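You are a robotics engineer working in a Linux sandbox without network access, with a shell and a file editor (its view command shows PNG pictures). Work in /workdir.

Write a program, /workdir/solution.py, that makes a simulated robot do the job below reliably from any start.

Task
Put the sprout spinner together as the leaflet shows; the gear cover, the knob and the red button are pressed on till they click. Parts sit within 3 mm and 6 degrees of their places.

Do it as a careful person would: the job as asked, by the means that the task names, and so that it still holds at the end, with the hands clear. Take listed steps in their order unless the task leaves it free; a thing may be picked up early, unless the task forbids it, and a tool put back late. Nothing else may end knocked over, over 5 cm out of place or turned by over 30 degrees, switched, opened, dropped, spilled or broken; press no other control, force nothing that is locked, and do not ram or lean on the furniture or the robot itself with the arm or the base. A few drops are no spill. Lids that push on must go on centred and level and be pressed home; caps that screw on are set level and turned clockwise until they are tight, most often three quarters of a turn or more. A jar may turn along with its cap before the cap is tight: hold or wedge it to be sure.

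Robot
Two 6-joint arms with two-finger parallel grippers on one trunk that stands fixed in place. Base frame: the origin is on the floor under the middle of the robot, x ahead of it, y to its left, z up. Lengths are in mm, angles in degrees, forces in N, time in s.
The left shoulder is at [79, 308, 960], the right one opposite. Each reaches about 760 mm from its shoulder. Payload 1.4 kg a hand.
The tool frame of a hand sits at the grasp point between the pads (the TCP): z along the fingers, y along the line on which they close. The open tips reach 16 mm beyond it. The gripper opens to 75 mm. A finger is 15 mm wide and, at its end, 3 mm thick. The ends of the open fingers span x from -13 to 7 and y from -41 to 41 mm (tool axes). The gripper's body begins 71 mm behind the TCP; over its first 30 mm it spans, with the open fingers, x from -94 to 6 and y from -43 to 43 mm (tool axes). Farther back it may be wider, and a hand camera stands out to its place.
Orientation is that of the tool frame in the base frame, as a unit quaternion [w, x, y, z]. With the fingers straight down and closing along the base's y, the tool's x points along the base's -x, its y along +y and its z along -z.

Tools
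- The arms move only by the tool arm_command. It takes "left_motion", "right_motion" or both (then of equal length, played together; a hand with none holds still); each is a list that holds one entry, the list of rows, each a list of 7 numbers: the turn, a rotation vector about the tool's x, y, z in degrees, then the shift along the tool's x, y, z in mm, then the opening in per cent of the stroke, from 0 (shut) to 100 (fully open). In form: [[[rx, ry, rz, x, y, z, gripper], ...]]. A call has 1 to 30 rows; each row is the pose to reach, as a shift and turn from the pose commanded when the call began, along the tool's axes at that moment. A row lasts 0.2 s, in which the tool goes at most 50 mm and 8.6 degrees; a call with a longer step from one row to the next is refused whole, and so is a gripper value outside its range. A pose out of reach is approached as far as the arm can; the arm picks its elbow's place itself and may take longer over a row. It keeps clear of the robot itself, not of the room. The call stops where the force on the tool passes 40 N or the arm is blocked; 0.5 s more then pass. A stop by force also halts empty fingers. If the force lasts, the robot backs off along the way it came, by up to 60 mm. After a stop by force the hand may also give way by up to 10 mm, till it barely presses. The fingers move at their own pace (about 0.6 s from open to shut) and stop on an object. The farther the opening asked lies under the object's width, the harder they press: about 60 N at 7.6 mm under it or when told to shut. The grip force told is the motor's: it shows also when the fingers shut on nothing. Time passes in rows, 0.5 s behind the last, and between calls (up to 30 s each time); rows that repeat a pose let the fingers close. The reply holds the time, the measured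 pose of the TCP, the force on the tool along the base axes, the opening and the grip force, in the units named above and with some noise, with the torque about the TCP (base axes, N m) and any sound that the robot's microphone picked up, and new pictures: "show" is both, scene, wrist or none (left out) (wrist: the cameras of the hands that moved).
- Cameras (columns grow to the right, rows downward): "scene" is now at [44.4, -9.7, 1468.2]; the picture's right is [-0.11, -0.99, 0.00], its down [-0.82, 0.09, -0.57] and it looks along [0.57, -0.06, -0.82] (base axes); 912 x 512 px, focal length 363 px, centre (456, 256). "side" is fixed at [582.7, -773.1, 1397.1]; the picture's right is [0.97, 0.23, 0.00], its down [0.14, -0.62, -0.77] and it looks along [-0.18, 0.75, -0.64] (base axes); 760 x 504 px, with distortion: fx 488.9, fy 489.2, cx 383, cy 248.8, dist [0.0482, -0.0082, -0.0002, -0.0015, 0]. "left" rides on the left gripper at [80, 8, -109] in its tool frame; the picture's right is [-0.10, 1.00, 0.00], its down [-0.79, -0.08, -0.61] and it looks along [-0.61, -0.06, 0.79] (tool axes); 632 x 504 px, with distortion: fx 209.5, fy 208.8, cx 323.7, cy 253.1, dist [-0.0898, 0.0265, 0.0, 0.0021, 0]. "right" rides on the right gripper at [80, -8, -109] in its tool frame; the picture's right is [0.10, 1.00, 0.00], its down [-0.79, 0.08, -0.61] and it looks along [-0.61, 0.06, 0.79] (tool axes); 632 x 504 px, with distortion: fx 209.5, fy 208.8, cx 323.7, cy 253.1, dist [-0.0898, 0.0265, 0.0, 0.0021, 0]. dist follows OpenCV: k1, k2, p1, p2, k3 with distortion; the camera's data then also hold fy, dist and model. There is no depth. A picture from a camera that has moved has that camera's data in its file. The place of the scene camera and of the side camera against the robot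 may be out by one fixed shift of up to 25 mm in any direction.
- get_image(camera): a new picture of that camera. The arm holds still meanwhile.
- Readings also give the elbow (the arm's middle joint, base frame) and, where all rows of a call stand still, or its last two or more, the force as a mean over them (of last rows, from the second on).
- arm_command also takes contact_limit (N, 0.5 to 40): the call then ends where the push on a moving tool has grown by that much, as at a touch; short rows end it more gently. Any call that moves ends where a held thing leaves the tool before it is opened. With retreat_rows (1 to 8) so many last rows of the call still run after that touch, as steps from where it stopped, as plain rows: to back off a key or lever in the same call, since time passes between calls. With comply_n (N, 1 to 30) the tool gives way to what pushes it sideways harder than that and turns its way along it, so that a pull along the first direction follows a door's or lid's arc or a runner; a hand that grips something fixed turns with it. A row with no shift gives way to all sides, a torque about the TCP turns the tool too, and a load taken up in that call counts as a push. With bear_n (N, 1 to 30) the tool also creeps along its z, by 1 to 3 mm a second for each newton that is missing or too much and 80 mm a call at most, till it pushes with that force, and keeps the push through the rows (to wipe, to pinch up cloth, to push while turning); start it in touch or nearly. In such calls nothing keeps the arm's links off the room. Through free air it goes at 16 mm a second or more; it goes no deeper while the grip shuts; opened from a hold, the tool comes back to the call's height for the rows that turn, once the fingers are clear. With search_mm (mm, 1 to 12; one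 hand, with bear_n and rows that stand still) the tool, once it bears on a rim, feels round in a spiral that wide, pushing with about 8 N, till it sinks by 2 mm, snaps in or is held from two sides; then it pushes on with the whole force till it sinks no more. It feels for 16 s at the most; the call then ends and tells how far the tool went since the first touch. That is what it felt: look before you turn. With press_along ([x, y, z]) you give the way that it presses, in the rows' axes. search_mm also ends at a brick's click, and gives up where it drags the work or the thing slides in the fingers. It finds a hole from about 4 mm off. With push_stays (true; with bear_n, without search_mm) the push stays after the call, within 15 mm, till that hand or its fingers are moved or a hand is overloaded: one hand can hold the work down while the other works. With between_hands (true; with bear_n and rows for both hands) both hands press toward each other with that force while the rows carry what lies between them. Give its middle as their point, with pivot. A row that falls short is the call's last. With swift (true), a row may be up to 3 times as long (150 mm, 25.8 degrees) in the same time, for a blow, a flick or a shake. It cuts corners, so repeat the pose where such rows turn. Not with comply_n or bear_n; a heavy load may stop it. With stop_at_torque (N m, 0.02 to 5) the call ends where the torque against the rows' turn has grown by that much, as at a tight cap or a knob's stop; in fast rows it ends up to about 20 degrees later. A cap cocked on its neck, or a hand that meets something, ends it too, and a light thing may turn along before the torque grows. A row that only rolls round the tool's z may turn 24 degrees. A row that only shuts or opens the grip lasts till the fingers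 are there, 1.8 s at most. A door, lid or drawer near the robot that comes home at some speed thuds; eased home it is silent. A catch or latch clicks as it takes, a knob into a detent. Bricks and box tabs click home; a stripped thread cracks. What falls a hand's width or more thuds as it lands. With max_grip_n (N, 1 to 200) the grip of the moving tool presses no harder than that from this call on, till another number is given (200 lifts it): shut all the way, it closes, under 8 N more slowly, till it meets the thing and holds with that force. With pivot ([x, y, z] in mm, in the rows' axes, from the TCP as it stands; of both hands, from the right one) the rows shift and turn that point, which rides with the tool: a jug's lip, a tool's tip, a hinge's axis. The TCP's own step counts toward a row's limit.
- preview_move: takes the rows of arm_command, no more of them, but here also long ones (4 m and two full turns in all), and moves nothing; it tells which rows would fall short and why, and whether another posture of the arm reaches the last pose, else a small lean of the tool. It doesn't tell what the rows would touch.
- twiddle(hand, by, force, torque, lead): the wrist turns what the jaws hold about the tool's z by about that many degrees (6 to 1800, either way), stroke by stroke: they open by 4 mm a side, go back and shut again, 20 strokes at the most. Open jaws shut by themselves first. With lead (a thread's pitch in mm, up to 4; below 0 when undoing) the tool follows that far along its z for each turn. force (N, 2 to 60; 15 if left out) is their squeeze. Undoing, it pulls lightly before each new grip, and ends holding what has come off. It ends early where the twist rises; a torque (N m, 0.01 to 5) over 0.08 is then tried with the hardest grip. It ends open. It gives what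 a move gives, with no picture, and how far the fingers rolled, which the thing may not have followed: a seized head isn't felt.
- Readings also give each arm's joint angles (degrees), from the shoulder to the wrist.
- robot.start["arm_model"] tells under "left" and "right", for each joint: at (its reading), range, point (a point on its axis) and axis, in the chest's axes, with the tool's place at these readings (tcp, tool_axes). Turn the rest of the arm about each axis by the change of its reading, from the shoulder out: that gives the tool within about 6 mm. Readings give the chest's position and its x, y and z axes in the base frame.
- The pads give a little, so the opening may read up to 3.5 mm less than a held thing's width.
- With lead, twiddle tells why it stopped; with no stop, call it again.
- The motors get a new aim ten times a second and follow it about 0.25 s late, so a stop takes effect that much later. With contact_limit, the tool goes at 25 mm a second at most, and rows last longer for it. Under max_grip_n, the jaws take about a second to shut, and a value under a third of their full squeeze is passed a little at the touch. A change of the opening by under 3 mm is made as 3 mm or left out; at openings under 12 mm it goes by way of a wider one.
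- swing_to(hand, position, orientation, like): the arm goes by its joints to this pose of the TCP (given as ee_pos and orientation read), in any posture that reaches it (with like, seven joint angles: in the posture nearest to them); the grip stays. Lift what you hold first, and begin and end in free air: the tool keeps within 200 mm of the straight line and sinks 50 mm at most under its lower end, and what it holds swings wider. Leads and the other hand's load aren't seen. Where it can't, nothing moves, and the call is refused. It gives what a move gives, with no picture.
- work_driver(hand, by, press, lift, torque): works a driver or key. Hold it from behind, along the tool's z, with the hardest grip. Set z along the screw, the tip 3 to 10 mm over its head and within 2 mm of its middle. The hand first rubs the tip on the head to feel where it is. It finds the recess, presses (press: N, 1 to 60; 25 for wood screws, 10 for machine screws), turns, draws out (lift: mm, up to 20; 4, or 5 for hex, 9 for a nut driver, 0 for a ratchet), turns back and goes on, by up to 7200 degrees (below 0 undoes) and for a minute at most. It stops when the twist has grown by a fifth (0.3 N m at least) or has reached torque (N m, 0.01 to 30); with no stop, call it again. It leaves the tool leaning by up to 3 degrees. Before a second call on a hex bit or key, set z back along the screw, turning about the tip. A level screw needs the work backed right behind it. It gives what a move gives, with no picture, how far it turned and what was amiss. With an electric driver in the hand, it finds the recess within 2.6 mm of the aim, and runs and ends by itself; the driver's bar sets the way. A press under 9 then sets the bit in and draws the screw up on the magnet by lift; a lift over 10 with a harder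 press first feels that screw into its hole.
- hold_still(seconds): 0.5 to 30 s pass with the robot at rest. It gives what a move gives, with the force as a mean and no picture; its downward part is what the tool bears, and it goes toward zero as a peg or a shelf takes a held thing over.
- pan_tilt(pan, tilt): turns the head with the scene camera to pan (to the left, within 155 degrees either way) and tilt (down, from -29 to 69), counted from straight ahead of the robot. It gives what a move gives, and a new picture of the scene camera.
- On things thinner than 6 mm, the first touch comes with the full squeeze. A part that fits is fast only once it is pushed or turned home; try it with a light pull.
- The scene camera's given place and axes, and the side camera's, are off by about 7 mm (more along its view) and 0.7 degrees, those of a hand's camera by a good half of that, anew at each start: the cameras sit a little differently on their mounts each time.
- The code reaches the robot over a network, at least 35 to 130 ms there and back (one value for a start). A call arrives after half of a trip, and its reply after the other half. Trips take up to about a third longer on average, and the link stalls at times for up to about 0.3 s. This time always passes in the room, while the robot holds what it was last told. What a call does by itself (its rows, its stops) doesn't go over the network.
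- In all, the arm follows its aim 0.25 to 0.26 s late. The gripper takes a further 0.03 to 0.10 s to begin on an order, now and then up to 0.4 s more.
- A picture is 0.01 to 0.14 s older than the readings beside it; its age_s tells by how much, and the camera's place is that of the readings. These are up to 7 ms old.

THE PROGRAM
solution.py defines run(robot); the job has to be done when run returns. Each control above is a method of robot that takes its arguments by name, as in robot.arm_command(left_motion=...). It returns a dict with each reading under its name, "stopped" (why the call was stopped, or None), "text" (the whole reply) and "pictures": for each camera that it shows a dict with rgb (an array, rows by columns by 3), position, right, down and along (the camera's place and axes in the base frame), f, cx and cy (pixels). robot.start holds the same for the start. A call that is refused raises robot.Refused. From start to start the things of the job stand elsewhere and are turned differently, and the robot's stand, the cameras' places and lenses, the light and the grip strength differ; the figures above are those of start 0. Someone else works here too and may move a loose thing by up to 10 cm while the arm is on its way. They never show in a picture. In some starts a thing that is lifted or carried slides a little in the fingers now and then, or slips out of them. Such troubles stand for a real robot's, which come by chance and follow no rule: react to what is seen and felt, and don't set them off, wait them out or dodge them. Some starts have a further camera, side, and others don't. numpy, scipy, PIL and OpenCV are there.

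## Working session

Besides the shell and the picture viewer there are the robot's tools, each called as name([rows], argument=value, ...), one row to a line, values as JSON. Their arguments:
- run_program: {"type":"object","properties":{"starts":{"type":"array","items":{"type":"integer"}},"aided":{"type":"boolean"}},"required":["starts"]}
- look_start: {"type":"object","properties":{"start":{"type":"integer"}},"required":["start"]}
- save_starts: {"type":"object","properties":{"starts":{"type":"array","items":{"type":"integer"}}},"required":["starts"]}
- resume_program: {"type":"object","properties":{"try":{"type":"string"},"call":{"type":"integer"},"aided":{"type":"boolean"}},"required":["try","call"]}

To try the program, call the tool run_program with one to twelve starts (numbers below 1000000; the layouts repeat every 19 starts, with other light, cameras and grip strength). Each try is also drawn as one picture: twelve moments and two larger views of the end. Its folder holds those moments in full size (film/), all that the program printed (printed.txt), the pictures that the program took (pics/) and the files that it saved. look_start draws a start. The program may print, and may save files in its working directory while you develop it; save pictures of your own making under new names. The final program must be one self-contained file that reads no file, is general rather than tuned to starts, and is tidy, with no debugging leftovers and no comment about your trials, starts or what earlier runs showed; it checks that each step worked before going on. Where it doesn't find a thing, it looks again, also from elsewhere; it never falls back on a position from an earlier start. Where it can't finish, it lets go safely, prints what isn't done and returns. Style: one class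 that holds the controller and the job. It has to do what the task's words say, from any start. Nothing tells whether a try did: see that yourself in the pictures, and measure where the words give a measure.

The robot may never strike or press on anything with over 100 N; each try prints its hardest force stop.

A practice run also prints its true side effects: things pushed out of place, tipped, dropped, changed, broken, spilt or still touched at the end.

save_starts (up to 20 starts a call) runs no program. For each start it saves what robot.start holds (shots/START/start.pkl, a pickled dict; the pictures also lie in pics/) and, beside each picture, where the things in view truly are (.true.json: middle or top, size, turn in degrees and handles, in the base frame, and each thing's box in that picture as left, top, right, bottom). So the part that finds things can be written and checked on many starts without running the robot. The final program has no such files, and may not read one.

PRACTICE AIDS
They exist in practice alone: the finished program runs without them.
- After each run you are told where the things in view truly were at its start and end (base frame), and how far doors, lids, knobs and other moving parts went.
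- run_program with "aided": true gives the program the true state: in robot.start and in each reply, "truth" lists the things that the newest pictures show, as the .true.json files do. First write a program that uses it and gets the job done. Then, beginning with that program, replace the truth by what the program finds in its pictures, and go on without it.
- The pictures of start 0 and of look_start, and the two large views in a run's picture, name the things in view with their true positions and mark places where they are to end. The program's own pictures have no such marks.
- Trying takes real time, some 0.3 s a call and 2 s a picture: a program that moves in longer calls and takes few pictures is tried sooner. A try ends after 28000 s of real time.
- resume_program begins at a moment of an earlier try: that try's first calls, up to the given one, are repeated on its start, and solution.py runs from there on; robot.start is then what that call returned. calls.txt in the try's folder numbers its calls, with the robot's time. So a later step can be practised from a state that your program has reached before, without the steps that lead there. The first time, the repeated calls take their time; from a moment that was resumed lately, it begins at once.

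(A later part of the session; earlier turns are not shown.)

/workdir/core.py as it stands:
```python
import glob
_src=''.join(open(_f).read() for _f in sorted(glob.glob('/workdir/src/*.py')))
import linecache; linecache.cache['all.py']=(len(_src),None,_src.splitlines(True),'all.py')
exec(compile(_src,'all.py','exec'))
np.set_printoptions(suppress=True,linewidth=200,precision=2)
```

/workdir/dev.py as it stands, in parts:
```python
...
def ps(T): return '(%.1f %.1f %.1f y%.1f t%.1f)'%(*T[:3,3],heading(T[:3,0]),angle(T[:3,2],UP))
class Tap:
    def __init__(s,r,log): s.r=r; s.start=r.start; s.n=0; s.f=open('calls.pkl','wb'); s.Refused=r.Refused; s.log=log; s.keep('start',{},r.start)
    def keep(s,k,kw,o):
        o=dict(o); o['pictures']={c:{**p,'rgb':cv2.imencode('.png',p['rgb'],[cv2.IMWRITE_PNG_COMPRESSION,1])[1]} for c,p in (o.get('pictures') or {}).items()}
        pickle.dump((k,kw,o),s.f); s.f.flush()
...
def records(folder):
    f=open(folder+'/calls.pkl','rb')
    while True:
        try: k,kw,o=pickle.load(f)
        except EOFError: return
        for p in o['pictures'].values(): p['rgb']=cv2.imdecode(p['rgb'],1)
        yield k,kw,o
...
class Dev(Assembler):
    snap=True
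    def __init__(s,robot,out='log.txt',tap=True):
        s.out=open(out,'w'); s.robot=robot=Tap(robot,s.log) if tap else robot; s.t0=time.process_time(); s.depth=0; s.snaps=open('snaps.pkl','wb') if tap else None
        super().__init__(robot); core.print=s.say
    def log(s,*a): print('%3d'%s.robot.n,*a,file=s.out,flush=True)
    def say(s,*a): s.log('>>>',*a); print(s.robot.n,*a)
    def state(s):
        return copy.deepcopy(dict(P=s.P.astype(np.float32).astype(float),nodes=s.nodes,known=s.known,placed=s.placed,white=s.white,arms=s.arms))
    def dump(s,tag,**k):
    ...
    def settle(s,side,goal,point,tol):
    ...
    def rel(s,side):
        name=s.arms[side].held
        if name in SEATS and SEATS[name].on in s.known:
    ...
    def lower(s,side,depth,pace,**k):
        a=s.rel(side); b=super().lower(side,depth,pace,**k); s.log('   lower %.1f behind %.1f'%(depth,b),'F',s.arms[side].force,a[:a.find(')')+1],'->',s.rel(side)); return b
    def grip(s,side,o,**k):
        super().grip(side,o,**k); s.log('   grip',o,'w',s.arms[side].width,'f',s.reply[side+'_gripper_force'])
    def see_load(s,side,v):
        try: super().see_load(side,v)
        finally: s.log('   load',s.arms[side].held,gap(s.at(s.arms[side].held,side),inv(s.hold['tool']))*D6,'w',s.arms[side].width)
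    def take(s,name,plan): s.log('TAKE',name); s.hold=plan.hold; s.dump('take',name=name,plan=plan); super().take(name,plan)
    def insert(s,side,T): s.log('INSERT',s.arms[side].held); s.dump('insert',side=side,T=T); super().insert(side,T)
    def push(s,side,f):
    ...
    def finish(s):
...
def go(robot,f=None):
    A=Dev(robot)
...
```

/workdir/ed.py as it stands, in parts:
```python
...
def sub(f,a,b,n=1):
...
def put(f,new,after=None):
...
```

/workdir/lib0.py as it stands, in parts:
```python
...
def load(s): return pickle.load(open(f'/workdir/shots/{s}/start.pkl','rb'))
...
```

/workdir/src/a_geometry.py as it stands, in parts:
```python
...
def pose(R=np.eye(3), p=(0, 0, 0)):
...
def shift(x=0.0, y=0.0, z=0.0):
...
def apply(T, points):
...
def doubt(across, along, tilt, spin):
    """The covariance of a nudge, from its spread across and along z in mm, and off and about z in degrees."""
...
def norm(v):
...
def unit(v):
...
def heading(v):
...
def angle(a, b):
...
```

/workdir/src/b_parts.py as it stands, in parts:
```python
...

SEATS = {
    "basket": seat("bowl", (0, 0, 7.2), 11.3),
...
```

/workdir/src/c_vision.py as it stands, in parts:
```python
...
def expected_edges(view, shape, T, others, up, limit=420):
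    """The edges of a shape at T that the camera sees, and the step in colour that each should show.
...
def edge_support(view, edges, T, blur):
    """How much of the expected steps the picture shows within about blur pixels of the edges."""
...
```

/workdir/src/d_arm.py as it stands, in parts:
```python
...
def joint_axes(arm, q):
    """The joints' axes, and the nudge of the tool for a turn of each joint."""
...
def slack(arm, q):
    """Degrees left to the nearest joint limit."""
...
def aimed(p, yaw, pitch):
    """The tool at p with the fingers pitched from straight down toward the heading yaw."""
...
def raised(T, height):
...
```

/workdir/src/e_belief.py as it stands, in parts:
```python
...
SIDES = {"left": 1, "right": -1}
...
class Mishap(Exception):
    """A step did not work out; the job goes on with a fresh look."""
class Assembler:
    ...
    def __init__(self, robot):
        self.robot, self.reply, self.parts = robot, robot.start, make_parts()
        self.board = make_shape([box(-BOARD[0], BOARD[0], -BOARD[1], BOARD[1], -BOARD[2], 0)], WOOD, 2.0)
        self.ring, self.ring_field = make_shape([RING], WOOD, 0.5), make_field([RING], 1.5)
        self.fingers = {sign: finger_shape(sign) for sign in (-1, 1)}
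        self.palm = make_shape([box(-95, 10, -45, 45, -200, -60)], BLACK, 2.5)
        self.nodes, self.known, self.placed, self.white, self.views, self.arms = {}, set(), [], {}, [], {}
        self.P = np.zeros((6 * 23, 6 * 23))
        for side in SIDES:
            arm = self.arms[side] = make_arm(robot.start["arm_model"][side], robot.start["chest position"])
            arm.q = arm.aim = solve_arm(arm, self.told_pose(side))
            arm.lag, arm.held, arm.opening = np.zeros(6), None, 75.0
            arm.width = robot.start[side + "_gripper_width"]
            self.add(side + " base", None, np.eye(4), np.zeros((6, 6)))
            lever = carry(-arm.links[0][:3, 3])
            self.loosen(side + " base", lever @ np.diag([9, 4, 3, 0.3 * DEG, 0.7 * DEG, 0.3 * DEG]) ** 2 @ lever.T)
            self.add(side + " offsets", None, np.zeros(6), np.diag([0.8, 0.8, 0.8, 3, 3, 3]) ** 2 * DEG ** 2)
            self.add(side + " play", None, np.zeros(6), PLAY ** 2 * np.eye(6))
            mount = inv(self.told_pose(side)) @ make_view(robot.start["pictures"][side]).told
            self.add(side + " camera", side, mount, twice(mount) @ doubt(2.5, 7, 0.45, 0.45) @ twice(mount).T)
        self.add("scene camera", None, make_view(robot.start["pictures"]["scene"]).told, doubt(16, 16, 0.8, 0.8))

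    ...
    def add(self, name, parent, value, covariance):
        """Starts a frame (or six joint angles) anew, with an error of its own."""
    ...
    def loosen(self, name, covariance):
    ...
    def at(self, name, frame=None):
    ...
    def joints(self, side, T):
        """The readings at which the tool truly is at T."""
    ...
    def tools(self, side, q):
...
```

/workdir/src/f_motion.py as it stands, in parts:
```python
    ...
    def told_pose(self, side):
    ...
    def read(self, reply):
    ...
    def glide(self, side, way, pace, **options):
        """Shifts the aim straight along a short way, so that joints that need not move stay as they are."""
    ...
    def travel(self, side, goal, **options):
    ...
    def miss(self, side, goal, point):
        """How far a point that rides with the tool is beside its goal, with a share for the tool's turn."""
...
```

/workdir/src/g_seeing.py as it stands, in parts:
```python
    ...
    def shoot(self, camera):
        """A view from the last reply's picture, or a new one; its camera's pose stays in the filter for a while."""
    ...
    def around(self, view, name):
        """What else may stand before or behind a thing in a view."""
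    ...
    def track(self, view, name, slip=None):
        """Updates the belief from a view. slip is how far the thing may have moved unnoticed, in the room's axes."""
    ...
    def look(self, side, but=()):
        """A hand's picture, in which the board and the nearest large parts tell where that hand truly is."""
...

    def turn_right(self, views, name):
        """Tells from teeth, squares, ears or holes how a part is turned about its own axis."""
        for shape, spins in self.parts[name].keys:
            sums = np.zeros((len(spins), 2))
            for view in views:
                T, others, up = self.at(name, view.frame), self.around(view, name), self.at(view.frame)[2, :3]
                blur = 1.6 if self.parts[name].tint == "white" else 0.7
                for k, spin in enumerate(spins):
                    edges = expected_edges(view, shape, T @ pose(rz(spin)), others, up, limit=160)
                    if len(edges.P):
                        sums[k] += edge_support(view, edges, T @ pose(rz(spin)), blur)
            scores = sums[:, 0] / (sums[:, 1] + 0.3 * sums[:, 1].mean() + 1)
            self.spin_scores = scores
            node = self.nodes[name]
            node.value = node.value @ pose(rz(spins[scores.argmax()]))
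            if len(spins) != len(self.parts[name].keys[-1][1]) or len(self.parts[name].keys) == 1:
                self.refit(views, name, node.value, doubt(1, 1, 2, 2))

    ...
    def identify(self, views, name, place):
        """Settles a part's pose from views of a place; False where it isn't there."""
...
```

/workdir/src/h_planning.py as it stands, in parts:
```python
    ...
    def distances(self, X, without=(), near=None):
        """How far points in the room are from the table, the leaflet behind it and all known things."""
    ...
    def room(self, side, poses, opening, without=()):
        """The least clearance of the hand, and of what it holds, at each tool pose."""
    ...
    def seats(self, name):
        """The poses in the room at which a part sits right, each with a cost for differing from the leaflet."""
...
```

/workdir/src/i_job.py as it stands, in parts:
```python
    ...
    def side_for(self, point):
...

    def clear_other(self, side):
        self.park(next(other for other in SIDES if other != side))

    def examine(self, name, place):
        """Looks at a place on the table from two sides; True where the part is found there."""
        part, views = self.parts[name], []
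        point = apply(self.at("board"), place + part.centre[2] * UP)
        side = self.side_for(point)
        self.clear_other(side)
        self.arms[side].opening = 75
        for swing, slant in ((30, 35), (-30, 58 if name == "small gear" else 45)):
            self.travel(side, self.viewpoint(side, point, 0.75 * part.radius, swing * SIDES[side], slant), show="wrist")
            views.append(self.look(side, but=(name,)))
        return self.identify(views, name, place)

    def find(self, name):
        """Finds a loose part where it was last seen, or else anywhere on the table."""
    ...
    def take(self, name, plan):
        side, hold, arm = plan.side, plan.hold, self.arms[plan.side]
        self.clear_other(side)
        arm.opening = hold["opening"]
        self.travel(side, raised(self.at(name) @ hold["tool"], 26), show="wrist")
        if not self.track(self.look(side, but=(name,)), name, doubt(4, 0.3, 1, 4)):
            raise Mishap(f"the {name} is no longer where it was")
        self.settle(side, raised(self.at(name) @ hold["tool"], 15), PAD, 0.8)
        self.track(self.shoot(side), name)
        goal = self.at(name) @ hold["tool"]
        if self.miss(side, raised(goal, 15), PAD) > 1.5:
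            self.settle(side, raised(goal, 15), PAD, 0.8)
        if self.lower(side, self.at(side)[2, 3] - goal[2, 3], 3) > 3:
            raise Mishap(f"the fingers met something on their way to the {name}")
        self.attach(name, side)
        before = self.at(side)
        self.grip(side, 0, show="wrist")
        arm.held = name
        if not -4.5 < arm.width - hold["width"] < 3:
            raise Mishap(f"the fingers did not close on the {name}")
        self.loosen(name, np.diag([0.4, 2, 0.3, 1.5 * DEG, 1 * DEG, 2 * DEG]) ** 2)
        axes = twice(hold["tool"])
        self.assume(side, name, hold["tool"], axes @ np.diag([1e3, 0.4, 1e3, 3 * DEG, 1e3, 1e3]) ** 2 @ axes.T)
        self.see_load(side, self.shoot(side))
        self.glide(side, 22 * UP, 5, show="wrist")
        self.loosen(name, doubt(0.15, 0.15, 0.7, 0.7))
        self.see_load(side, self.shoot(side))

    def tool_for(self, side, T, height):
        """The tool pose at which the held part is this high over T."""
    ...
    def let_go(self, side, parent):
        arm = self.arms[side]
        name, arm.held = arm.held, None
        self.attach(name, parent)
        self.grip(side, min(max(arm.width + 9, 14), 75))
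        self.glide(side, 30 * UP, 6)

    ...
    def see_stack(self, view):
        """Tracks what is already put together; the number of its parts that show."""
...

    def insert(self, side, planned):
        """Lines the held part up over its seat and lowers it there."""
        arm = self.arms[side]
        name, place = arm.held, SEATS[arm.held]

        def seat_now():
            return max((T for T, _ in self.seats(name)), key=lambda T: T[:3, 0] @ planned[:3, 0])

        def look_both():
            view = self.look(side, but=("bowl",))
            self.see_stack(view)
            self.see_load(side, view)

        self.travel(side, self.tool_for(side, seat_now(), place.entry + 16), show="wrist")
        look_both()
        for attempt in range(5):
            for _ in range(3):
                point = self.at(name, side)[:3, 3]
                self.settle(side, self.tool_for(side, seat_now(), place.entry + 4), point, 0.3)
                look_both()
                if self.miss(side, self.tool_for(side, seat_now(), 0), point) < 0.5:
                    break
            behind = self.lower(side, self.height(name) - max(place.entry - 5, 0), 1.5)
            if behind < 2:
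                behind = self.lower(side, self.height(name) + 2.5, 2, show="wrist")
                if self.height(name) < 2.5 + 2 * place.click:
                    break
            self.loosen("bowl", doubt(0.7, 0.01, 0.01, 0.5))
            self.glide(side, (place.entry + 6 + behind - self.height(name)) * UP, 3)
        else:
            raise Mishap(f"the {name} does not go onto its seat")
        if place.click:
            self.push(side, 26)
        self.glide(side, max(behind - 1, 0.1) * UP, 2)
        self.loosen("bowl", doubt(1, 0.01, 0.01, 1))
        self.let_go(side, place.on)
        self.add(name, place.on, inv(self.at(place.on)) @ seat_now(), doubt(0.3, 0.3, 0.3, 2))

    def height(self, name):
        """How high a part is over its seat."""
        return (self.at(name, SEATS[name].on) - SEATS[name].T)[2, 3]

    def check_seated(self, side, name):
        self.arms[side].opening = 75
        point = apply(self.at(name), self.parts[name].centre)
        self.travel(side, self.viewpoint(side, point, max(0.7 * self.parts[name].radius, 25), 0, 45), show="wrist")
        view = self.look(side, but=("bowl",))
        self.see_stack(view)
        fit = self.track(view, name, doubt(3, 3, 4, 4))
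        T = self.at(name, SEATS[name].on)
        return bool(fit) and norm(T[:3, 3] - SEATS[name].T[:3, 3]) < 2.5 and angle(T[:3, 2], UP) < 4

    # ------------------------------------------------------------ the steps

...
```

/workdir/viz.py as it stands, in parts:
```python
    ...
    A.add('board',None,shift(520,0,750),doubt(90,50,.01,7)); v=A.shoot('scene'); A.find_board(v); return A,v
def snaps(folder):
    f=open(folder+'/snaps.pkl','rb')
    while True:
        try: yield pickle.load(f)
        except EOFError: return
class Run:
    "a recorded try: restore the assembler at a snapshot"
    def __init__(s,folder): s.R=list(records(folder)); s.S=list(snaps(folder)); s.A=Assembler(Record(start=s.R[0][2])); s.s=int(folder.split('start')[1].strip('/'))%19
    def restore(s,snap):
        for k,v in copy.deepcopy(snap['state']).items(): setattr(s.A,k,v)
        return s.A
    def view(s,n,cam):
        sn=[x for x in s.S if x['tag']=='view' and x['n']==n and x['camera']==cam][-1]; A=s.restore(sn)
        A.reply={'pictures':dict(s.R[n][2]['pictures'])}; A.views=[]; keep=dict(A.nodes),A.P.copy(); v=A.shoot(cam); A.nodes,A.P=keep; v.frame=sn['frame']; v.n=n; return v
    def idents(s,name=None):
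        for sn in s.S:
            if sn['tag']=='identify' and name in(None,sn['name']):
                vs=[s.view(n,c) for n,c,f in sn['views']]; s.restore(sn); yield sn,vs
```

View /workdir/v/a.png

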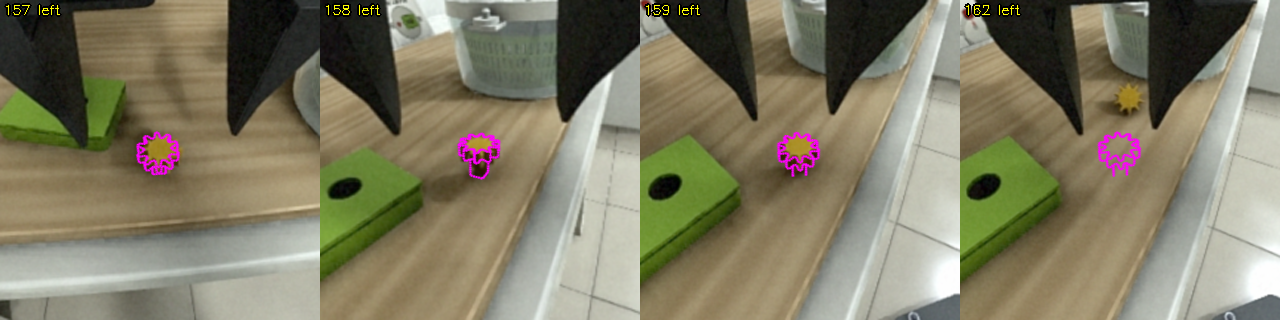

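```bash
cd /workdir
sed -n '68,73p' runs/010_start7/calls.txt | cut -c1-200
python - <<'EOF'
import re
s=open('dev.py').read()
s=s.replace("def __init__(s,r,log): s.r=r; s.start=r.start; s.n=0;","def __init__(s,r,log): s.r=r; s.start=getattr(r,'first',r.start); s.n=getattr(r,'n0',0);").replace("s.keep('start',{},r.start)","s.keep('start',{'n0':s.n},s.start)")
s+='''def snaps(folder):
    f=open(folder+'/snaps.pkl','rb')
    while True:
        try: yield pickle.load(f)
        except EOFError: return
class Again:
    def __init__(s,r,first,n): s.r=r; s.first=first; s.n0=n
    def __getattr__(s,k): return getattr(s.r,k)
def resume(robot,cases):
    "cases: {(folder,n): f(A,snap)}; picks the one whose reply is robot.start"
    for (folder,n),f in cases.items():
        folder='/workdir/runs/'+folder; it=records(folder); _,kw,first=next(it); o=None
        for k,(_,_,r) in enumerate(it,kw.get('n0',0)+1):
            if 'left_ee_pos' in r: o=r
            if k==n: last=r; break
        if 'left_ee_pos' in robot.start and norm(np.subtract(o['left_ee_pos']+o['right_ee_pos'],robot.start['left_ee_pos']+robot.start['right_ee_pos']))<6 or 'left_ee_pos' not in robot.start: break
    else: raise SystemExit('no case')
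    A=Dev(Again(robot,first,n)); sn=[x for x in snaps(folder) if x['n']==n][-1]
    for k,v in sn['state'].items(): setattr(A,k,v)
    A.reply={**o,**robot.start}; A.read(A.reply); A.views=[]
    try: f(A,sn)
    except Exception: A.say(traceback.format_exc()[-700:])
    A.finish()
'''
open('dev.py','w').write(s)
s=open('viz.py').read()
s=s.replace("s.R=list(records(folder)); s.S","s.R=list(records(folder)); s.R=[s.R[0]]*s.R[0][1].get('n0',0)+s.R; s.S")
open('viz.py','w').write(s)
EOF
cat > solution.py <<'EOF'
import sys; sys.path.insert(0,'/workdir')
import dev; from dev import *
def probe(A,sn):
    side=[s for s in SIDES if A.arms[s].held][0]; name=A.arms[side].held
    v=A.look(side,but=('bowl',)); A.see_stack(v); A.see_load(side,v); A.log(A.rel(side))
    total=0
    for d in (5,2,2,2,2,2,2,2,2,2,2):
        total+=d; A.lower(side,d,1.5)
        if total>A.height(name)+12+SEATS[name].entry+4: break
    v=A.look(side,but=('bowl',)); A.see_stack(v); A.see_load(side,v); A.log(A.rel(side))
def run(robot): dev.resume(robot,{('010_start7',70):probe,('010_start2',83):probe,('010_start2',131):probe})
EOF
sed -i "s/sn=\[x for x in snaps(folder) if x\['n'\]==n\]\[-1\]/S=list(snaps(folder)); sn=([x for x in S if x['n']==n] or [x for x in S if x['n']==n+1][:1])[-1]/" dev.py
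```

```text
68 228.5 s arm_command
69 230.9 s arm_command
70 233.3 s arm_command
71 233.4 s get_image
72 236.2 s arm_command
73 238.2 s arm_command
```

resume_program(try="010_start7", call=70)

```text
start 7: the program ran to its end; ended at 237 s after 1 calls; force stops 0; side effects: spinner basket is still touched; picture: runs/011_start7/film.png
truly, at the start (base frame, mm): spinner bowl middle [574.0, 20.0, 799.0], turned -90.0 degrees; spinner basket middle [570.0, 208.0, 783.0], turned -6.0 degrees; drive plate middle [478.0, 383.0, 765.0], turned 23.0 degrees; spinner lid middle [579.0, -215.0, 763.0], turned -90.0 degrees; small gear middle [376.0, -219.0, 766.0], turned 60.0 degrees; large gear middle [439.0, -180.0, 771.0], turned -90.0 degrees; spinner crank middle [464.0, -256.0, 767.0], turned 60.0 degrees; gear cover middle [414.0, 8.0, 763.0], turned 12.0 degrees; crank knob middle [479.0, -319.0, 769.0], turned 94.0 degrees; brake button middle [604.0, 385.0, 763.0], turned 179.0 degrees; door lever middle [239.0, 672.0, 1021.0], turned to -0.0 degrees (shut 0.0, open 40.0); door middle [-50.0, 672.0, 999.0], turned to 0.0 degrees (shut 0.0, open 100.0); checked napkin middle [570.0, -492.0, 761.0], its own corners [[577.0, -447.0, 741.0], [467.0, -470.0, 742.0], [595.0, -500.0, 780.0], [659.0, -546.0, 741.0]], 27% lying open
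truly, at the end (base frame, mm): spinner bowl middle [442.0, -9.0, 799.0], turned -90.0 degrees; spinner basket middle [442.0, -12.0, 804.0], turned -124.0 degrees; drive plate middle [478.0, 383.0, 765.0], turned 23.0 degrees; spinner lid middle [579.0, -215.0, 763.0], turned -90.0 degrees; small gear middle [376.0, -219.0, 766.0], turned 60.0 degrees; large gear middle [439.0, -180.0, 771.0], turned -90.0 degrees; spinner crank middle [464.0, -256.0, 767.0], turned 60.0 degrees; gear cover middle [414.0, 164.0, 763.0], turned -90.0 degrees; crank knob middle [479.0, -319.0, 769.0], turned 94.0 degrees; brake button middle [604.0, 385.0, 763.0], turned 179.0 degrees; spinner board middle [524.0, 20.0, 755.0], turned -90.0 degrees; spinner leaflet middle [786.0, 22.0, 873.0], turned -90.0 degrees; sprouter leaflet middle [571.0, 119.0, 529.0], turned -90.0 degrees; checked napkin middle [570.0, -492.0, 761.0], its own corners [[577.0, -447.0, 741.0], [467.0, -470.0, 742.0], [595.0, -500.0, 780.0], [659.0, -546.0, 741.0]], 27% lying open
truly, parts that move: door lever turns from 0 (shut) to 40 (open) degrees: -0 at the start, -0 to -0 on the way, -0 at the end; door turns from 0 (shut) to 100 (open) degrees: 0 at the start, 0 to 0 on the way, 0 at the end
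71 Traceback (most recent call last):
  File "/workdir/dev.py", line 127, in resume
    try: f(A,sn)
         ~^^^^^^
  File "solution.py", line 5, in probe
    v=A.look(side,but=('bowl',)); A.see_stack(v); A.see_load(side,v); A.log(A.rel(side))
                                                  ~~~~~~~~~~^^^^^^^^
  File "/workdir/dev.py", line 91, in see_load
    finally: s.log('   load',s.arms[side].held,gap(s.at(s.arms[side].held,side),inv(s.hold['tool']))*D6,'w',s.arms[side].width)
                                                                                    ^^^^^^
AttributeError: 'Dev' object has no attribute 'hold'. Did you mean: 'holds'?

placed 0 calls 71
```

```bash
cd /workdir; sed -i "s/^    snap=True/    hold={'tool':np.eye(4)}/" dev.py; sed -n '/INSERT basket/,$p' runs/010_start7/log.txt | head -14 | cut -c1-180; grep -B2 -A12 "TAKE bowl" runs/010_start7/log.txt | cut -c1-180| head -0; python pv.py 010 7 basket 71 with=bowl size=640 m=1.3; cp v/a.png v/b.png;  python pv.py 010 7 basket 71 raw=1 size=640 m=1.3; python -c "
import cv2,numpy as np; cv2.imwrite('v/a.png',np.hstack([cv2.imread('v/a.png'),cv2.imread('v/b.png')]))"
```

```text
 63 INSERT basket
 65      track left board OK q0.84 c1.00 s1 d[-0.9 -1.4  0.4  0.1 -0.2 -0.1]
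 65      track left gear cover NO -
 65      track left plate NO -
 65      track left bowl OK q0.48 c1.00 s2 d[-0.1  0.5 -0.4 -0.3 -0.2 -0.1]
 65      track left basket OK q0.31 c0.92 s3 d[ 0.1  0.1 -1.2  0.3 -0.3  0.1] | q0.36 c0.92 s17 d[ 0.2 -0.2 -2.1  1.2 -1.   0.7]
 65    load basket [-0.53  0.18 -4.05  0.53 -0.28  2.59] w 16.3
 70    settle 5 miss 0.24 dz -0.4 lag [-0.11  0.2  -0.35  0.13 -0.01 -0.09]
 71      track left board OK q0.77 c1.00 s0 d[ 0.1 -0.   0.1 -0.  -0.   0. ]
 71      track left gear cover NO -
 71      track left plate NO -
 71      track left bowl OK q0.46 c1.00 s1 d[ 0.   0.  -0.3 -0.2 -0.2 -0.1]
 71      track left basket OK q0.38 c0.79 s0 d[-0.  -0.  -0.1  0.   0.1 -0.1] | q0.37 c0.80 s7 d[-0.6  0.2  1.1 -0.1  0.4 -0.3]
 71    load basket [-0.49  0.17 -4.09  0.52 -0.25  2.49] w 16.3
```

View /workdir/v/a.png

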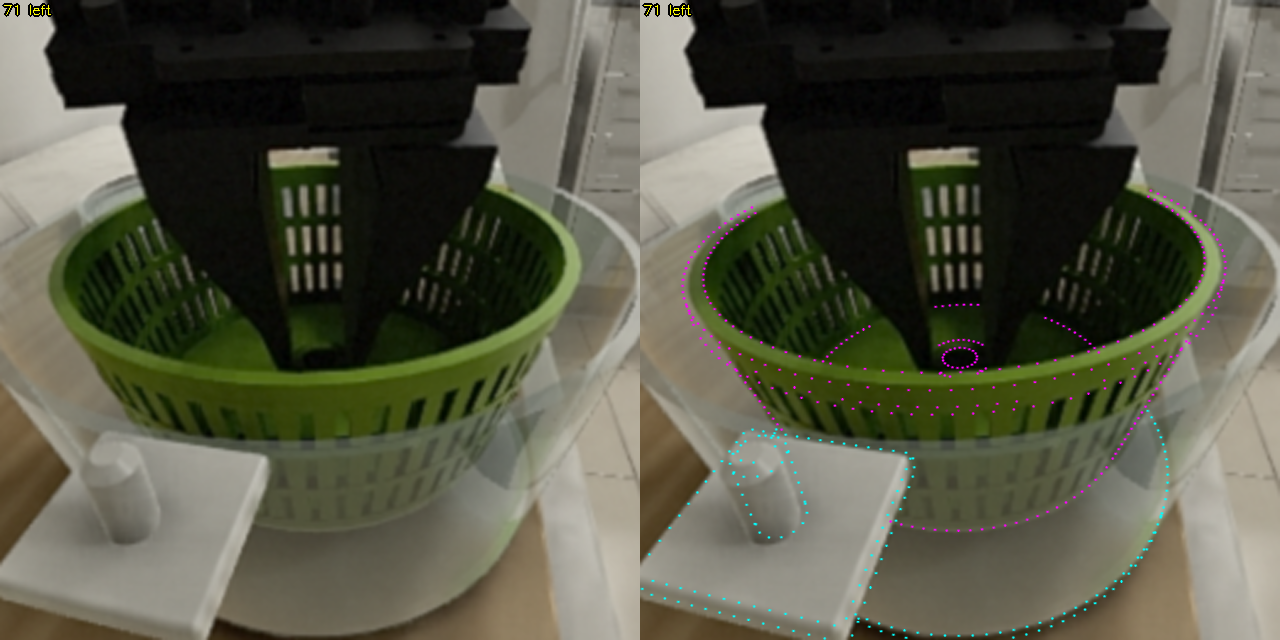

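```bash
cd /workdir; cat > solution.py <<'EOF'
import sys; sys.path.insert(0,'/workdir')
import dev; from dev import *
def probe(A,sn):
    side=[s for s in SIDES if A.arms[s].held][0]; name=A.arms[side].held; arm=A.arms[side]
    v=A.look(side,but=('bowl',)); A.see_stack(v); A.see_load(side,v); A.log(A.rel(side))
    for d in (5,2,2,2,2): A.lower(side,d,1.5)
    down=(-UP@A.at(side)[:3,:3]).round(4).tolist()
    r=A.robot.arm_command(**{side+'_motion':[[[0,0,0,0,0,0,0]]*5]},bear_n=10,search_mm=6,press_along=down); A.read(r); A.log(r['text'][-600:].replace('\n','; ')); A.log(A.rel(side),arm.force,r['t'])
    v=A.look(side,but=('bowl',)); A.see_stack(v); A.see_load(side,v); A.log(A.rel(side))
def run(robot): dev.resume(robot,{('010_start7',70):probe,('010_start2',83):probe,('010_start2',131):probe})
EOF
```

```text
(no output)
```

resume_program(try="010_start7", call=70)

```text
start 7: the program ran to its end; ended at 264 s after 8 calls; force stops 0; side effects: spinner basket is still touched; picture: runs/012_start7/film.png
truly, at the start (base frame, mm): spinner bowl middle [574.0, 20.0, 799.0], turned -90.0 degrees; spinner basket middle [570.0, 208.0, 783.0], turned -6.0 degrees; drive plate middle [478.0, 383.0, 765.0], turned 23.0 degrees; spinner lid middle [579.0, -215.0, 763.0], turned -90.0 degrees; small gear middle [376.0, -219.0, 766.0], turned 60.0 degrees; large gear middle [439.0, -180.0, 771.0], turned -90.0 degrees; spinner crank middle [464.0, -256.0, 767.0], turned 60.0 degrees; gear cover middle [414.0, 8.0, 763.0], turned 12.0 degrees; crank knob middle [479.0, -319.0, 769.0], turned 94.0 degrees; brake button middle [604.0, 385.0, 763.0], turned 179.0 degrees; door lever middle [239.0, 672.0, 1021.0], turned to -0.0 degrees (shut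 0.0, open 40.0); door middle [-50.0, 672.0, 999.0], turned to 0.0 degrees (shut 0.0, open 100.0); checked napkin middle [570.0, -492.0, 761.0], its own corners [[577.0, -447.0, 741.0], [467.0, -470.0, 742.0], [595.0, -500.0, 780.0], [659.0, -546.0, 741.0]], 27% lying open
truly, at the end (base frame, mm): spinner bowl middle [442.0, -11.0, 799.0], turned -90.0 degrees; spinner basket middle [441.0, -11.0, 790.0], turned -123.0 degrees; drive plate middle [478.0, 383.0, 765.0], turned 23.0 degrees; spinner lid middle [579.0, -215.0, 763.0], turned -90.0 degrees; small gear middle [376.0, -219.0, 766.0], turned 60.0 degrees; large gear middle [439.0, -180.0, 771.0], turned -90.0 degrees; spinner crank middle [464.0, -256.0, 767.0], turned 60.0 degrees; gear cover middle [414.0, 164.0, 763.0], turned -90.0 degrees; crank knob middle [479.0, -319.0, 769.0], turned 94.0 degrees; brake button middle [604.0, 385.0, 763.0], turned 179.0 degrees; spinner board middle [524.0, 20.0, 755.0], turned -90.0 degrees; spinner leaflet middle [786.0, 22.0, 873.0], turned -90.0 degrees; sprouter leaflet middle [571.0, 119.0, 529.0], turned -90.0 degrees; checked napkin middle [570.0, -492.0, 761.0], its own corners [[577.0, -447.0, 741.0], [467.0, -470.0, 742.0], [595.0, -500.0, 780.0], [659.0, -546.0, 741.0]], 27% lying open
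truly, parts that move: door lever turns from 0 (shut) to 40 (open) degrees: -0 at the start, -0 to -0 on the way, -0 at the end; door turns from 0 (shut) to 100 (open) degrees: 0 at the start, 0 to 0 on the way, 0 at the end
78 Traceback (most recent call last):
  File "/workdir/dev.py", line 127, in resume
    try: f(A,sn)
         ~^^^^^^
  File "solution.py", line 9, in probe
    v=A.look(side,but=('bowl',)); A.see_stack(v); A.see_load(side,v); A.log(A.rel(side))
                                                  ~~~~~~~~~~^^^^^^^^
  File "/workdir/dev.py", line 90, in see_load
    try: super().see_load(side,v)
         ~~~~~~~~~~~~~~~~^^^^^^^^
  File "all.py", line 1440, in see_load
    raise Mishap(f"the {name} is not in the hand as it should be")
core.Mishap: the basket is not in the hand as it should be

placed 0 calls 78
```

```bash
cd /workdir; grep -v track runs/012_start7/log.txt | cut -c1-420 | grep -v END
```

```text
 71    load basket [   5.38    0.16   20.62   65.09 -147.73  -10.83] w 16.3
 71 (-0.2 0.0 14.9 y-29.7 t0.4) sd [0.5 0.3 0.4 0.3 0.3 3.5]
 72    lower 5.0 behind 2.1 F [0.4 0.4 0.3] (-0.2 0.0 14.9 y-29.7 t0.4) -> (0.9 0.1 12.0 y-29.7 t0.3) sd [0.5 0.3 0.5 0.3 0.3 3.5]
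 73    lower 2.0 behind 1.5 F [ 0.2 -0.9  1.4] (0.9 0.1 12.0 y-29.7 t0.3) -> (0.7 0.2 11.6 y-29.5 t0.4) sd [0.5 0.3 0.5 0.3 0.3 3.5]
 74    lower 2.0 behind 0.9 F [-0.1  0.6  1.7] (0.7 0.2 11.6 y-29.5 t0.4) -> (0.3 0.1 10.5 y-29.6 t0.6) sd [0.5 0.3 0.5 0.3 0.3 3.5]
 75    lower 2.0 behind 1.2 F [0.9 0.3 1.9] (0.3 0.1 10.5 y-29.6 t0.6) -> (-0.5 0.1 9.7 y-29.6 t0.7) sd [0.5 0.3 0.5 0.3 0.3 3.5]
 76    lower 2.0 behind 1.1 F [0.  1.8 1.9] (-0.5 0.1 9.7 y-29.6 t0.7) -> (-1.2 -0.2 8.9 y-29.6 t0.8) sd [0.5 0.3 0.5 0.3 0.3 3.5]
 77    !! None ['the left tool went since the first touch: [-0.1, -1.0, 0.2]']
 77 e_pos: [401.5, -373.5, 1129.7]; right_orientation: [0.527, 0.104, 0.843, -0.025]; right_wrist_force: [0.1, 0.6, 1.4]; right_mean force: [0.32, 0.04, 0.22]; right_torque: [0.01, 0.02, 0.02]; right_gripper_width: 74.9; right_gripper_force: 0.0; right_joint angles: [-14.4, -24.0, 0.0, 110.7, 29.7, 86.0, 2.3]; right_elbow: [-25.0, -278.0, 1201.0]; left joints allow a turn about the tool's z of: [90.0, -150.0]; the le
 77 (0.9 -0.4 0.2 y-28.5 t2.5) sd [0.6 0.5 0.6 0.3 0.3 3.5] [1.7 1.1 8.9] 263.6
 78    load basket [   5.39    0.17   20.6    65.09 -147.74  -10.83] w 16.3
 78 >>> Traceback (most recent call last):
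  File "/workdir/dev.py", line 127, in resume
    try: f(A,sn)
         ~^^^^^^
  File "solution.py", line 9, in probe
    v=A.look(side,but=('bowl',)); A.see_stack(v); A.see_load(side,v); A.log(A.rel(side))
                                                  ~~~~~~~~~~^^^^^^^^
  File "/workdir/dev.py", line 90, in see_load
    try: super().see_load(side,v)
         ~~~~~~~~~~~~~~~~^^^^^^^^
  File "all.py", line 1440, in see_load
    raise Mishap(f"the {name} is not in the hand as it should be")
core.Mishap: the basket is not in the hand as it should be
```

```bash
cd /workdir; cat > t21.py <<'EOF'
from viz import *
r=Run('runs/012_start7'); print([l for l in r.R[77][2]['text'].split('\n') if not l.startswith('right')]); print(r.R[77][2].keys())
r=Run('runs/010_start2'); E=[];D=[]
for sn in r.S:
    o=r.R[sn['n']][2]
    if sn['tag']=='view' and 'left_ee_pos' in o and sn['camera'] in SIDES:
        s=sn['camera']; arm=sn['state']['arms'][s]; w=np.r_[o[s+'_wrist_force'],1000*np.array(o[s+'_torque'])]
        est=-joint_axes(arm,arm.q)[1].T@w/STIFFNESS; D.append((arm.aim-arm.q)/DEG); E.append(est/DEG)
        if abs(w[2])>1.9: print(sn['n'],D[-1],E[-1],w[:3])
D=np.array(D);E=np.array(E); print(D.std(0),(D-E).std(0),(D-E).mean(0),[np.corrcoef(D[:,k],E[:,k])[0,1].round(2) for k in range(6)])
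EOF
python t21.py
```

```text
['t: 263.6', 'left_ee_pos: [433.4, -10.4, 787.4]', 'left_orientation: [0.155, 0.539, 0.818, -0.129]', 'left_wrist_force: [1.7, 1.1, 8.9]', 'left_mean force: [-1.56, 2.53, 9.1]', 'left_torque: [0.13, 0.15, -0.01]', 'left_gripper_width: 16.3', 'left_gripper_force: 58.3', 'left_joint angles: [37.5, 47.9, 0.0, 81.7, 31.2, 76.7, -26.9]', 'left_elbow: [231.1, 169.1, 1137.1]', "left joints allow a turn about the tool's z of: [90.0, -150.0]", 'the left tool went since the first touch: [-0.1, -1.0, 0.2]', 'chest position: [-0.3, 0.1, 960.0]', 'chest axes: [[1.0, 0.0, 0.0002], [0.0, 1.0, -0.0001], [-0.0002, 0.0001, 1.0]]', 'head pan, tilt: [0.0, 56.0]']
dict_keys(['stopped', 'text', 't', 'left_ee_pos', 'left_orientation', 'left_wrist_force', 'left_mean force', 'left_torque', 'left_gripper_width', 'left_gripper_force', 'left_joint angles', 'left_elbow', 'right_ee_pos', 'right_orientation', 'right_wrist_force', 'right_mean force', 'right_torque', 'right_gripper_width', 'right_gripper_force', 'right_joint angles', 'right_elbow', "left joints allow a turn about the tool's z of", 'the left tool went since the first touch', 'chest position', 'chest axes', 'head pan, tilt', 'pictures'])
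39 [-0.12 -1.19 -0.2  -0.42 -0.33 -0.05] [ 0.12 -0.76 -0.38  0.08 -1.24  0.06] [ 0.5 -0.2 -2.4]
40 [ 0.14 -0.79 -0.43 -0.6  -0.52 -0.26] [ 0.35 -0.36  0.06  1.62 -1.63 -0.83] [ 1.8 -0.1 -2. ]
126 [-0.08 -0.8  -0.23 -0.28 -0.2  -0.12] [ 0.14 -0.57 -0.17  0.79 -0.45  0.09] [ 0.8 -0.5 -2.2]
[0.18 0.45 0.38 0.31 0.26 0.28] [0.2  0.47 0.37 1.7  0.65 0.35] [-0.04  0.09 -0.08 -0.05 -0.06  0.01] [np.float64(0.35), np.float64(0.21), np.float64(0.41), np.float64(-0.28), np.float64(0.1), np.float64(0.24)]
```

```bash
cd /workdir; cat > e1.py <<'EOF'
from ed import *
put('g_seeing.py','''
    def viewpoint(self, side, point, size, swing, slant, least=0):
        """A free tool pose from which the camera sees a thing well, about swing degrees off the arm's own heading."""
        radial, options = heading(point - self.arms[side].links[0][:3, 3]), []
        mount = self.nodes[side + " camera"].value[:3, 3]
        for turn, steep, below, far in product((-45, -30, -15, 0, 15, 30, 45), (-16, -8, 0, 8), (10, 18, 26), (0, 15, 30, 50, 80, 120)):
            sight = aimed(point, radial + swing + turn, slant + steep)
            T = pose(sight[:3, :3] @ rot([0, (37.6 - below) * DEG, 0]), apply(sight, (0, 0, -max(least, 45 + 1.5 * size) - far)))
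            options.append(((turn / 20) ** 2 + (steep / 8) ** 2 + ((below - 18) / 12) ** 2 + far / 12, T @ shift(*-mount)))
        costs, poses = map(np.array, zip(*options))
        poses = poses[np.argsort(costs)]
        poses = poses[slack(self.arms[side], self.joints(side, poses)) > 3]
        if not len(poses):
            raise Mishap("a place is out of sight")
        for T in poses[self.room(side, poses, 75) > 12]:
            line = point + np.outer(np.arange(size + 10, 150, 3), unit(apply(T, mount) - point))
            if self.distances(line, near=point).min() > min(size, 8):
                return T
        return poses[self.room(side, poses, 75).argmax()]
''')
put('i_job.py','''
    def view_from(self, side, *where, but=()):
        self.clear_other(side)
        self.arms[side].opening = 75
        self.travel(side, self.viewpoint(side, *where), show="wrist")
        return self.look(side, but)
''',after='clear_other')
put('i_job.py','''
    def examine(self, name, place):
        """Looks at a place on the table from two sides; True where the part is found there."""
        part = self.parts[name]
        point = apply(self.at("board"), place + part.centre[2] * UP)
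        side = self.side_for(point)
        views = [self.view_from(side, point, part.radius, swing * SIDES[side], 42, 135, but=(name,)) for swing in (30, -30)]
        if not self.identify(views, name, place):
            return False
        if name in SQUARES:
            self.read_square(side, name)
        return True
''')
put('i_job.py','''
    def read_square(self, side, name):
        """Looks closely from two sides at how a part's square is turned."""
        height, slant = SQUARES[name]
        views = []
        for swing in (-22, 22):
            views.append(self.view_from(side, apply(self.at(name), height * UP), 12, swing * SIDES[side], slant, but=(name,)))
            self.track(views[-1], name)
        self.belief = self.P.copy(), dict(self.nodes)
        self.square_views = views
        self.turn_square(views, name)
''',after='examine')
put('g_seeing.py','''
    def turn_square(self, views, name):
        shape, spins = self.parts[name].keys[-1]
        sums = np.zeros((len(spins), 2))
        for view in views:
            T, others, up = self.at(name, view.frame), self.around(view, name), self.at(view.frame)[2, :3]
            for k, spin in enumerate(spins):
                edges = expected_edges(view, shape, T @ pose(rz(spin)), others, up, limit=160)
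                if len(edges.P):
                    sums[k] += edge_support(view, edges, T @ pose(rz(spin)), 0.9)
        self.spin_scores = scores = sums[:, 0] / (sums[:, 1] + 0.3 * sums[:, 1].mean() + 1)
        node = self.nodes[name]
        node.value = node.value @ pose(rz(spins[scores.argmax()]))
''',after='turn_right')
sub('b_parts.py','''SEATS = {''','''SQUARES = {"plate": (19, 30), "small gear": (8, 60), "large gear": (28, 30)}
SEATS = {''')
sub('i_job.py','''        self.track(self.shoot(side), name)
        goal''','''        if not self.track(self.shoot(side), name):
            raise Mishap(f"the {name} is no longer where it was")
        goal''')
sub('i_job.py','''goal[2, 3], 3) > 3:''','''goal[2, 3] + 1, 3) > 6:''')
put('f_motion.py','''
    def feel(self, side, width):
        """Lets the robot feel round for a hole under the held part, and eases off after it."""
        arm, down = self.arms[side], -UP @ self.at(side)[:3, :3]
        rows = [[0, 0, 0, 0, 0, 0, arm.opening / 0.75]] * 5
        self.read(self.robot.arm_command(**{side + "_motion": [rows]}, bear_n=9, search_mm=width, press_along=down.tolist()))
        self.sounds, arm.unsure = self.reply["text"], True
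        arm.aim = self.joints(side, raised(self.at(side), -max(self.reply[side + "_mean force"][2], 0)))
''',after='push')
put('f_motion.py','''
    def regain(self, side):
        """Gives the arm a known aim again, in free air."""
        arm, T = self.arms[side], self.told_pose(side)
        x, y, z, w = Rotation.from_matrix(T[:3, :3]).as_quat()
        aim = arm.q
        self.read(self.robot.swing_to(hand=side, position=T[:3, 3].tolist(), orientation=[w, x, y, z],
                                      like=self.reply[side + "_joint angles"]))
        arm.aim, arm.unsure, arm.lag = aim, False, np.zeros(6)
''',after='feel')
sub('e_belief.py','arm.lag, arm.held, arm.opening = np.zeros(6), None, 75.0','arm.lag, arm.held, arm.opening, arm.unsure = np.zeros(6), None, 75.0, False')
sub('f_motion.py','''        arm = self.arms[side]
        rows = [arm.aim[None]]''','''        arm = self.arms[side]
        if arm.unsure:
            self.regain(side)
        rows = [arm.aim[None]]''')
put('i_job.py','''
    def overdrive(self, side):
        """How far the aim lies below the tool, beyond its usual lag."""
        arm = self.arms[side]
        return self.at(side)[2, 3] - self.tools(side, arm.aim - arm.lag)[2, 3]

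    def sink(self, side):
        """Lowers the held part as long as it follows, and leaves it lightly pressed."""
        name = self.arms[side].held
        self.lower(side, self.height(name) - max(SEATS[name].entry - 4, 0), 1.5)
        for _ in range(9):
            if self.overdrive(side) > 7:
                break
            self.lower(side, np.clip(9 - self.overdrive(side), 3, 5), 1.5)
''',after='see_stack')
put('i_job.py','''
    def insert(self, side, planned):
        """Lines the held part up over its seat and lowers it there."""
        arm = self.arms[side]
        name, place = arm.held, SEATS[arm.held]

        def seat_now():
            return max((T for T, _ in self.seats(name)), key=lambda T: T[:3, 0] @ planned[:3, 0])

        def look_both():
            view = self.look(side, but=("bowl",))
            self.see_stack(view)
            self.see_load(side, view)

        def is_in():
            return self.height(name) < 0.3 * place.entry + 1 + 2 * place.click

        self.travel(side, self.tool_for(side, seat_now(), place.entry + 16), show="wrist")
        look_both()
        for attempt in range(3):
            for _ in range(3):
                point = self.at(name, side)[:3, 3]
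                self.settle(side, self.tool_for(side, seat_now(), place.entry + 4), point, 0.35)
                look_both()
                if self.miss(side, self.tool_for(side, seat_now(), 0), point) < 0.6:
                    break
            self.sink(side)
            self.shoot(side)
            if not is_in():
                self.glide(side, (self.overdrive(side) - 2) * UP, 2)
                self.feel(side, 4 + 2 * attempt)
                self.shoot(side)
            self.loosen("bowl", doubt(1, 0.01, 0.01, 0.7))
            self.loosen(name, doubt(0.4, 0.4, 1.5, 1.5))
            if is_in():
                break
            self.glide(side, (place.entry + 10 + self.overdrive(side) - self.height(name)) * UP, 3)
            self.regain(side)
            look_both()
        else:
            raise Mishap(f"the {name} does not go onto its seat")
        self.glide(side, max(self.overdrive(side) - 3, 0.1) * UP, 2)
        if place.click:
            self.push(side, 26)
        self.let_go(side, place.on)
        self.add(name, place.on, inv(self.at(place.on)) @ seat_now(), doubt(0.3, 0.3, 0.3, 2))
''')
put('i_job.py','''
    def check_seated(self, side, name):
        point = apply(self.at(name), self.parts[name].centre)
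        view = self.view_from(side, point, max(self.parts[name].radius, 35), 0, 45, but=("bowl",))
        self.see_stack(view)
        fit = self.track(view, name, doubt(3, 3, 4, 4))
        T = self.at(name, SEATS[name].on)
        if name in ("plate", "large gear"):
            self.read_square(side, name)
        return bool(fit) and norm(T[:3, 3] - SEATS[name].T[:3, 3]) < 2.5 and angle(T[:3, 2], UP) < 4
''')
sub('i_job.py','''        self.grip(side, 0, show="wrist")
        arm.held = name
        if not -4.5 < arm.width - hold["width"] < 3:
            raise''','''        self.grip(side, 0, show="wrist")
        arm.held = name
        if not -4.5 < arm.width - hold["width"] < 3:
            self.let_go(side, "board")
            raise''')
s=open('dev.py').read()
s=s.replace("    def check_seated(","""    def feel(s,side,w):
        t=s.reply['t']; super().feel(side,w); s.log('   feel',w,s.rel(side),s.reply[side+'_mean force'],'%.0fs'%(s.reply['t']-t))
    def regain(s,side):
        b=s.arms[side].aim-s.arms[side].q; super().regain(side); s.log('   regain',b/DEG,(s.arms[side].aim-s.arms[side].q)/DEG)
    def turn_square(s,views,name):
        s.dump('square',name=name,views=[(v.n,v.side,v.frame) for v in views]); super().turn_square(views,name); o=np.argsort(-s.spin_scores)[:4]; s.log('   square',name,np.array(s.parts[name].keys[-1][1])[o],s.spin_scores[o].round(3),ps(s.at(name)))
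    def check_seated(""")
s=s.replace("'F',s.arms[side].force,a[:a.find(')')+1],'->',s.rel(side))","'over %.1f'%s.overdrive(side),'F',s.arms[side].force,s.rel(side).split(' sd')[0])")
s=s.replace("def see_load(s,side,v):\n        try:","def see_load(s,side,v):\n        s.log('   rel',s.rel(side)) if 0 else 0\n        try:").replace("'w',s.arms[side].width)\n    def take","'w',s.arms[side].width,s.rel(side) if norm(s.at(side)[:2,3]-s.at('bowl')[:2,3])<90 else '')\n    def take")
open('dev.py','w').write(s)
EOF
python e1.py; cat > solution.py <<'EOF'
import sys; sys.path.insert(0,'/workdir')
import dev
def run(robot): dev.go(robot)
EOF
cat > t22.py <<'EOF'
from viz import *
r=Run('runs/010_start2'); sn=[x for x in r.S if x['tag']=='fit'][-1]; A=r.restore(sn)
for name,h,sl in (('small gear',8,60),('large gear',28,30),('plate',19,30)):
    p=apply(A.at(name),h*UP); side=A.side_for(p)
    for sw in (-22,22):
        t=time.time(); T=A.viewpoint(side,p,12,sw,sl); c=T@A.nodes[side+' camera'].value; X=apply(inv(c),p); print(name,side,X,norm(X).round(),angle(p-c[:3,3],-UP).round(),angle(T[:3,2],-UP).round(),time.time()-t)
EOF
python t22.py
```

```text
small gear left [  1.84 -34.71  69.83] 78.0 60.0 48.0 0.16109800338745117
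small gear left [  2.66 -50.29 101.16] 113.0 68.0 56.0 0.17104578018188477
large gear right [ -1.74 -41.3   83.31] 93.0 38.0 26.0 0.15965962409973145
large gear right [ -1.74 -41.3   83.31] 93.0 38.0 26.0 0.18295836448669434
plate right [ -2.67 -63.5  128.1 ] 143.0 30.0 18.0 0.16238021850585938
plate right [ -2.67 -63.5  128.1 ] 143.0 30.0 18.0 0.16031718254089355
```

```bash
cd /workdir; cat > e1.py <<'EOF'
from ed import *
put('g_seeing.py','''
    def viewpoint(self, side, point, size, swing, slant, least=0):
        """A free tool pose from which the camera sees a thing well, about swing degrees off the arm's own heading."""
        radial, options = heading(point - self.arms[side].links[0][:3, 3]), []
        mount, near = self.nodes[side + " camera"].value[:3, 3], max(least, 45 + 1.5 * size)
        for turn, steep, below, far in product(range(-45, 46, 15), (-16, -8, 0, 8), range(10, 43, 8), (0, 15, 30, 50, 80, 120)):
            if below + (size + 5) / (near + far) / DEG < 54:
                sight = aimed(point, radial + swing + turn, slant + steep) @ shift(z=-near - far)
                T = sight @ pose(rot([0, (37.6 - below) * DEG, 0])) @ shift(*-mount)
                options.append(((turn / 20) ** 2 + (steep / 8) ** 2 + ((below - 18) / 20) ** 2 + far / 12, T))
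        costs, poses = map(np.array, zip(*options))
        poses = poses[np.argsort(costs)]
        poses = poses[slack(self.arms[side], self.joints(side, poses)) > 3]
        if not len(poses):
            raise Mishap("a place is out of sight")
        for T in poses[self.room(side, poses, 75) > 12]:
            line = point + np.outer(np.arange(size + 10, 150, 3), unit(apply(T, mount) - point))
            if self.distances(line, near=point).min() > min(size, 8):
                return T
        return poses[self.room(side, poses, 75).argmax()]
''')
EOF
python e1.py; python t22.py
```

```text
small gear left [  1.84 -34.71  69.83] 78.0 60.0 48.0 0.23710060119628906
small gear left [ -0.2  -62.67  68.71] 93.0 60.0 64.0 0.23673439025878906
large gear right [ -0.31 -35.53  52.03] 63.0 38.0 34.0 0.23810601234436035
large gear right [ -0.31 -35.53  52.03] 63.0 38.0 34.0 0.24402117729187012
plate right [  0.83 -62.58  68.79] 93.0 30.0 34.0 0.22391319274902344
plate right [  0.83 -62.58  68.79] 93.0 30.0 34.0 0.21567487716674805
```

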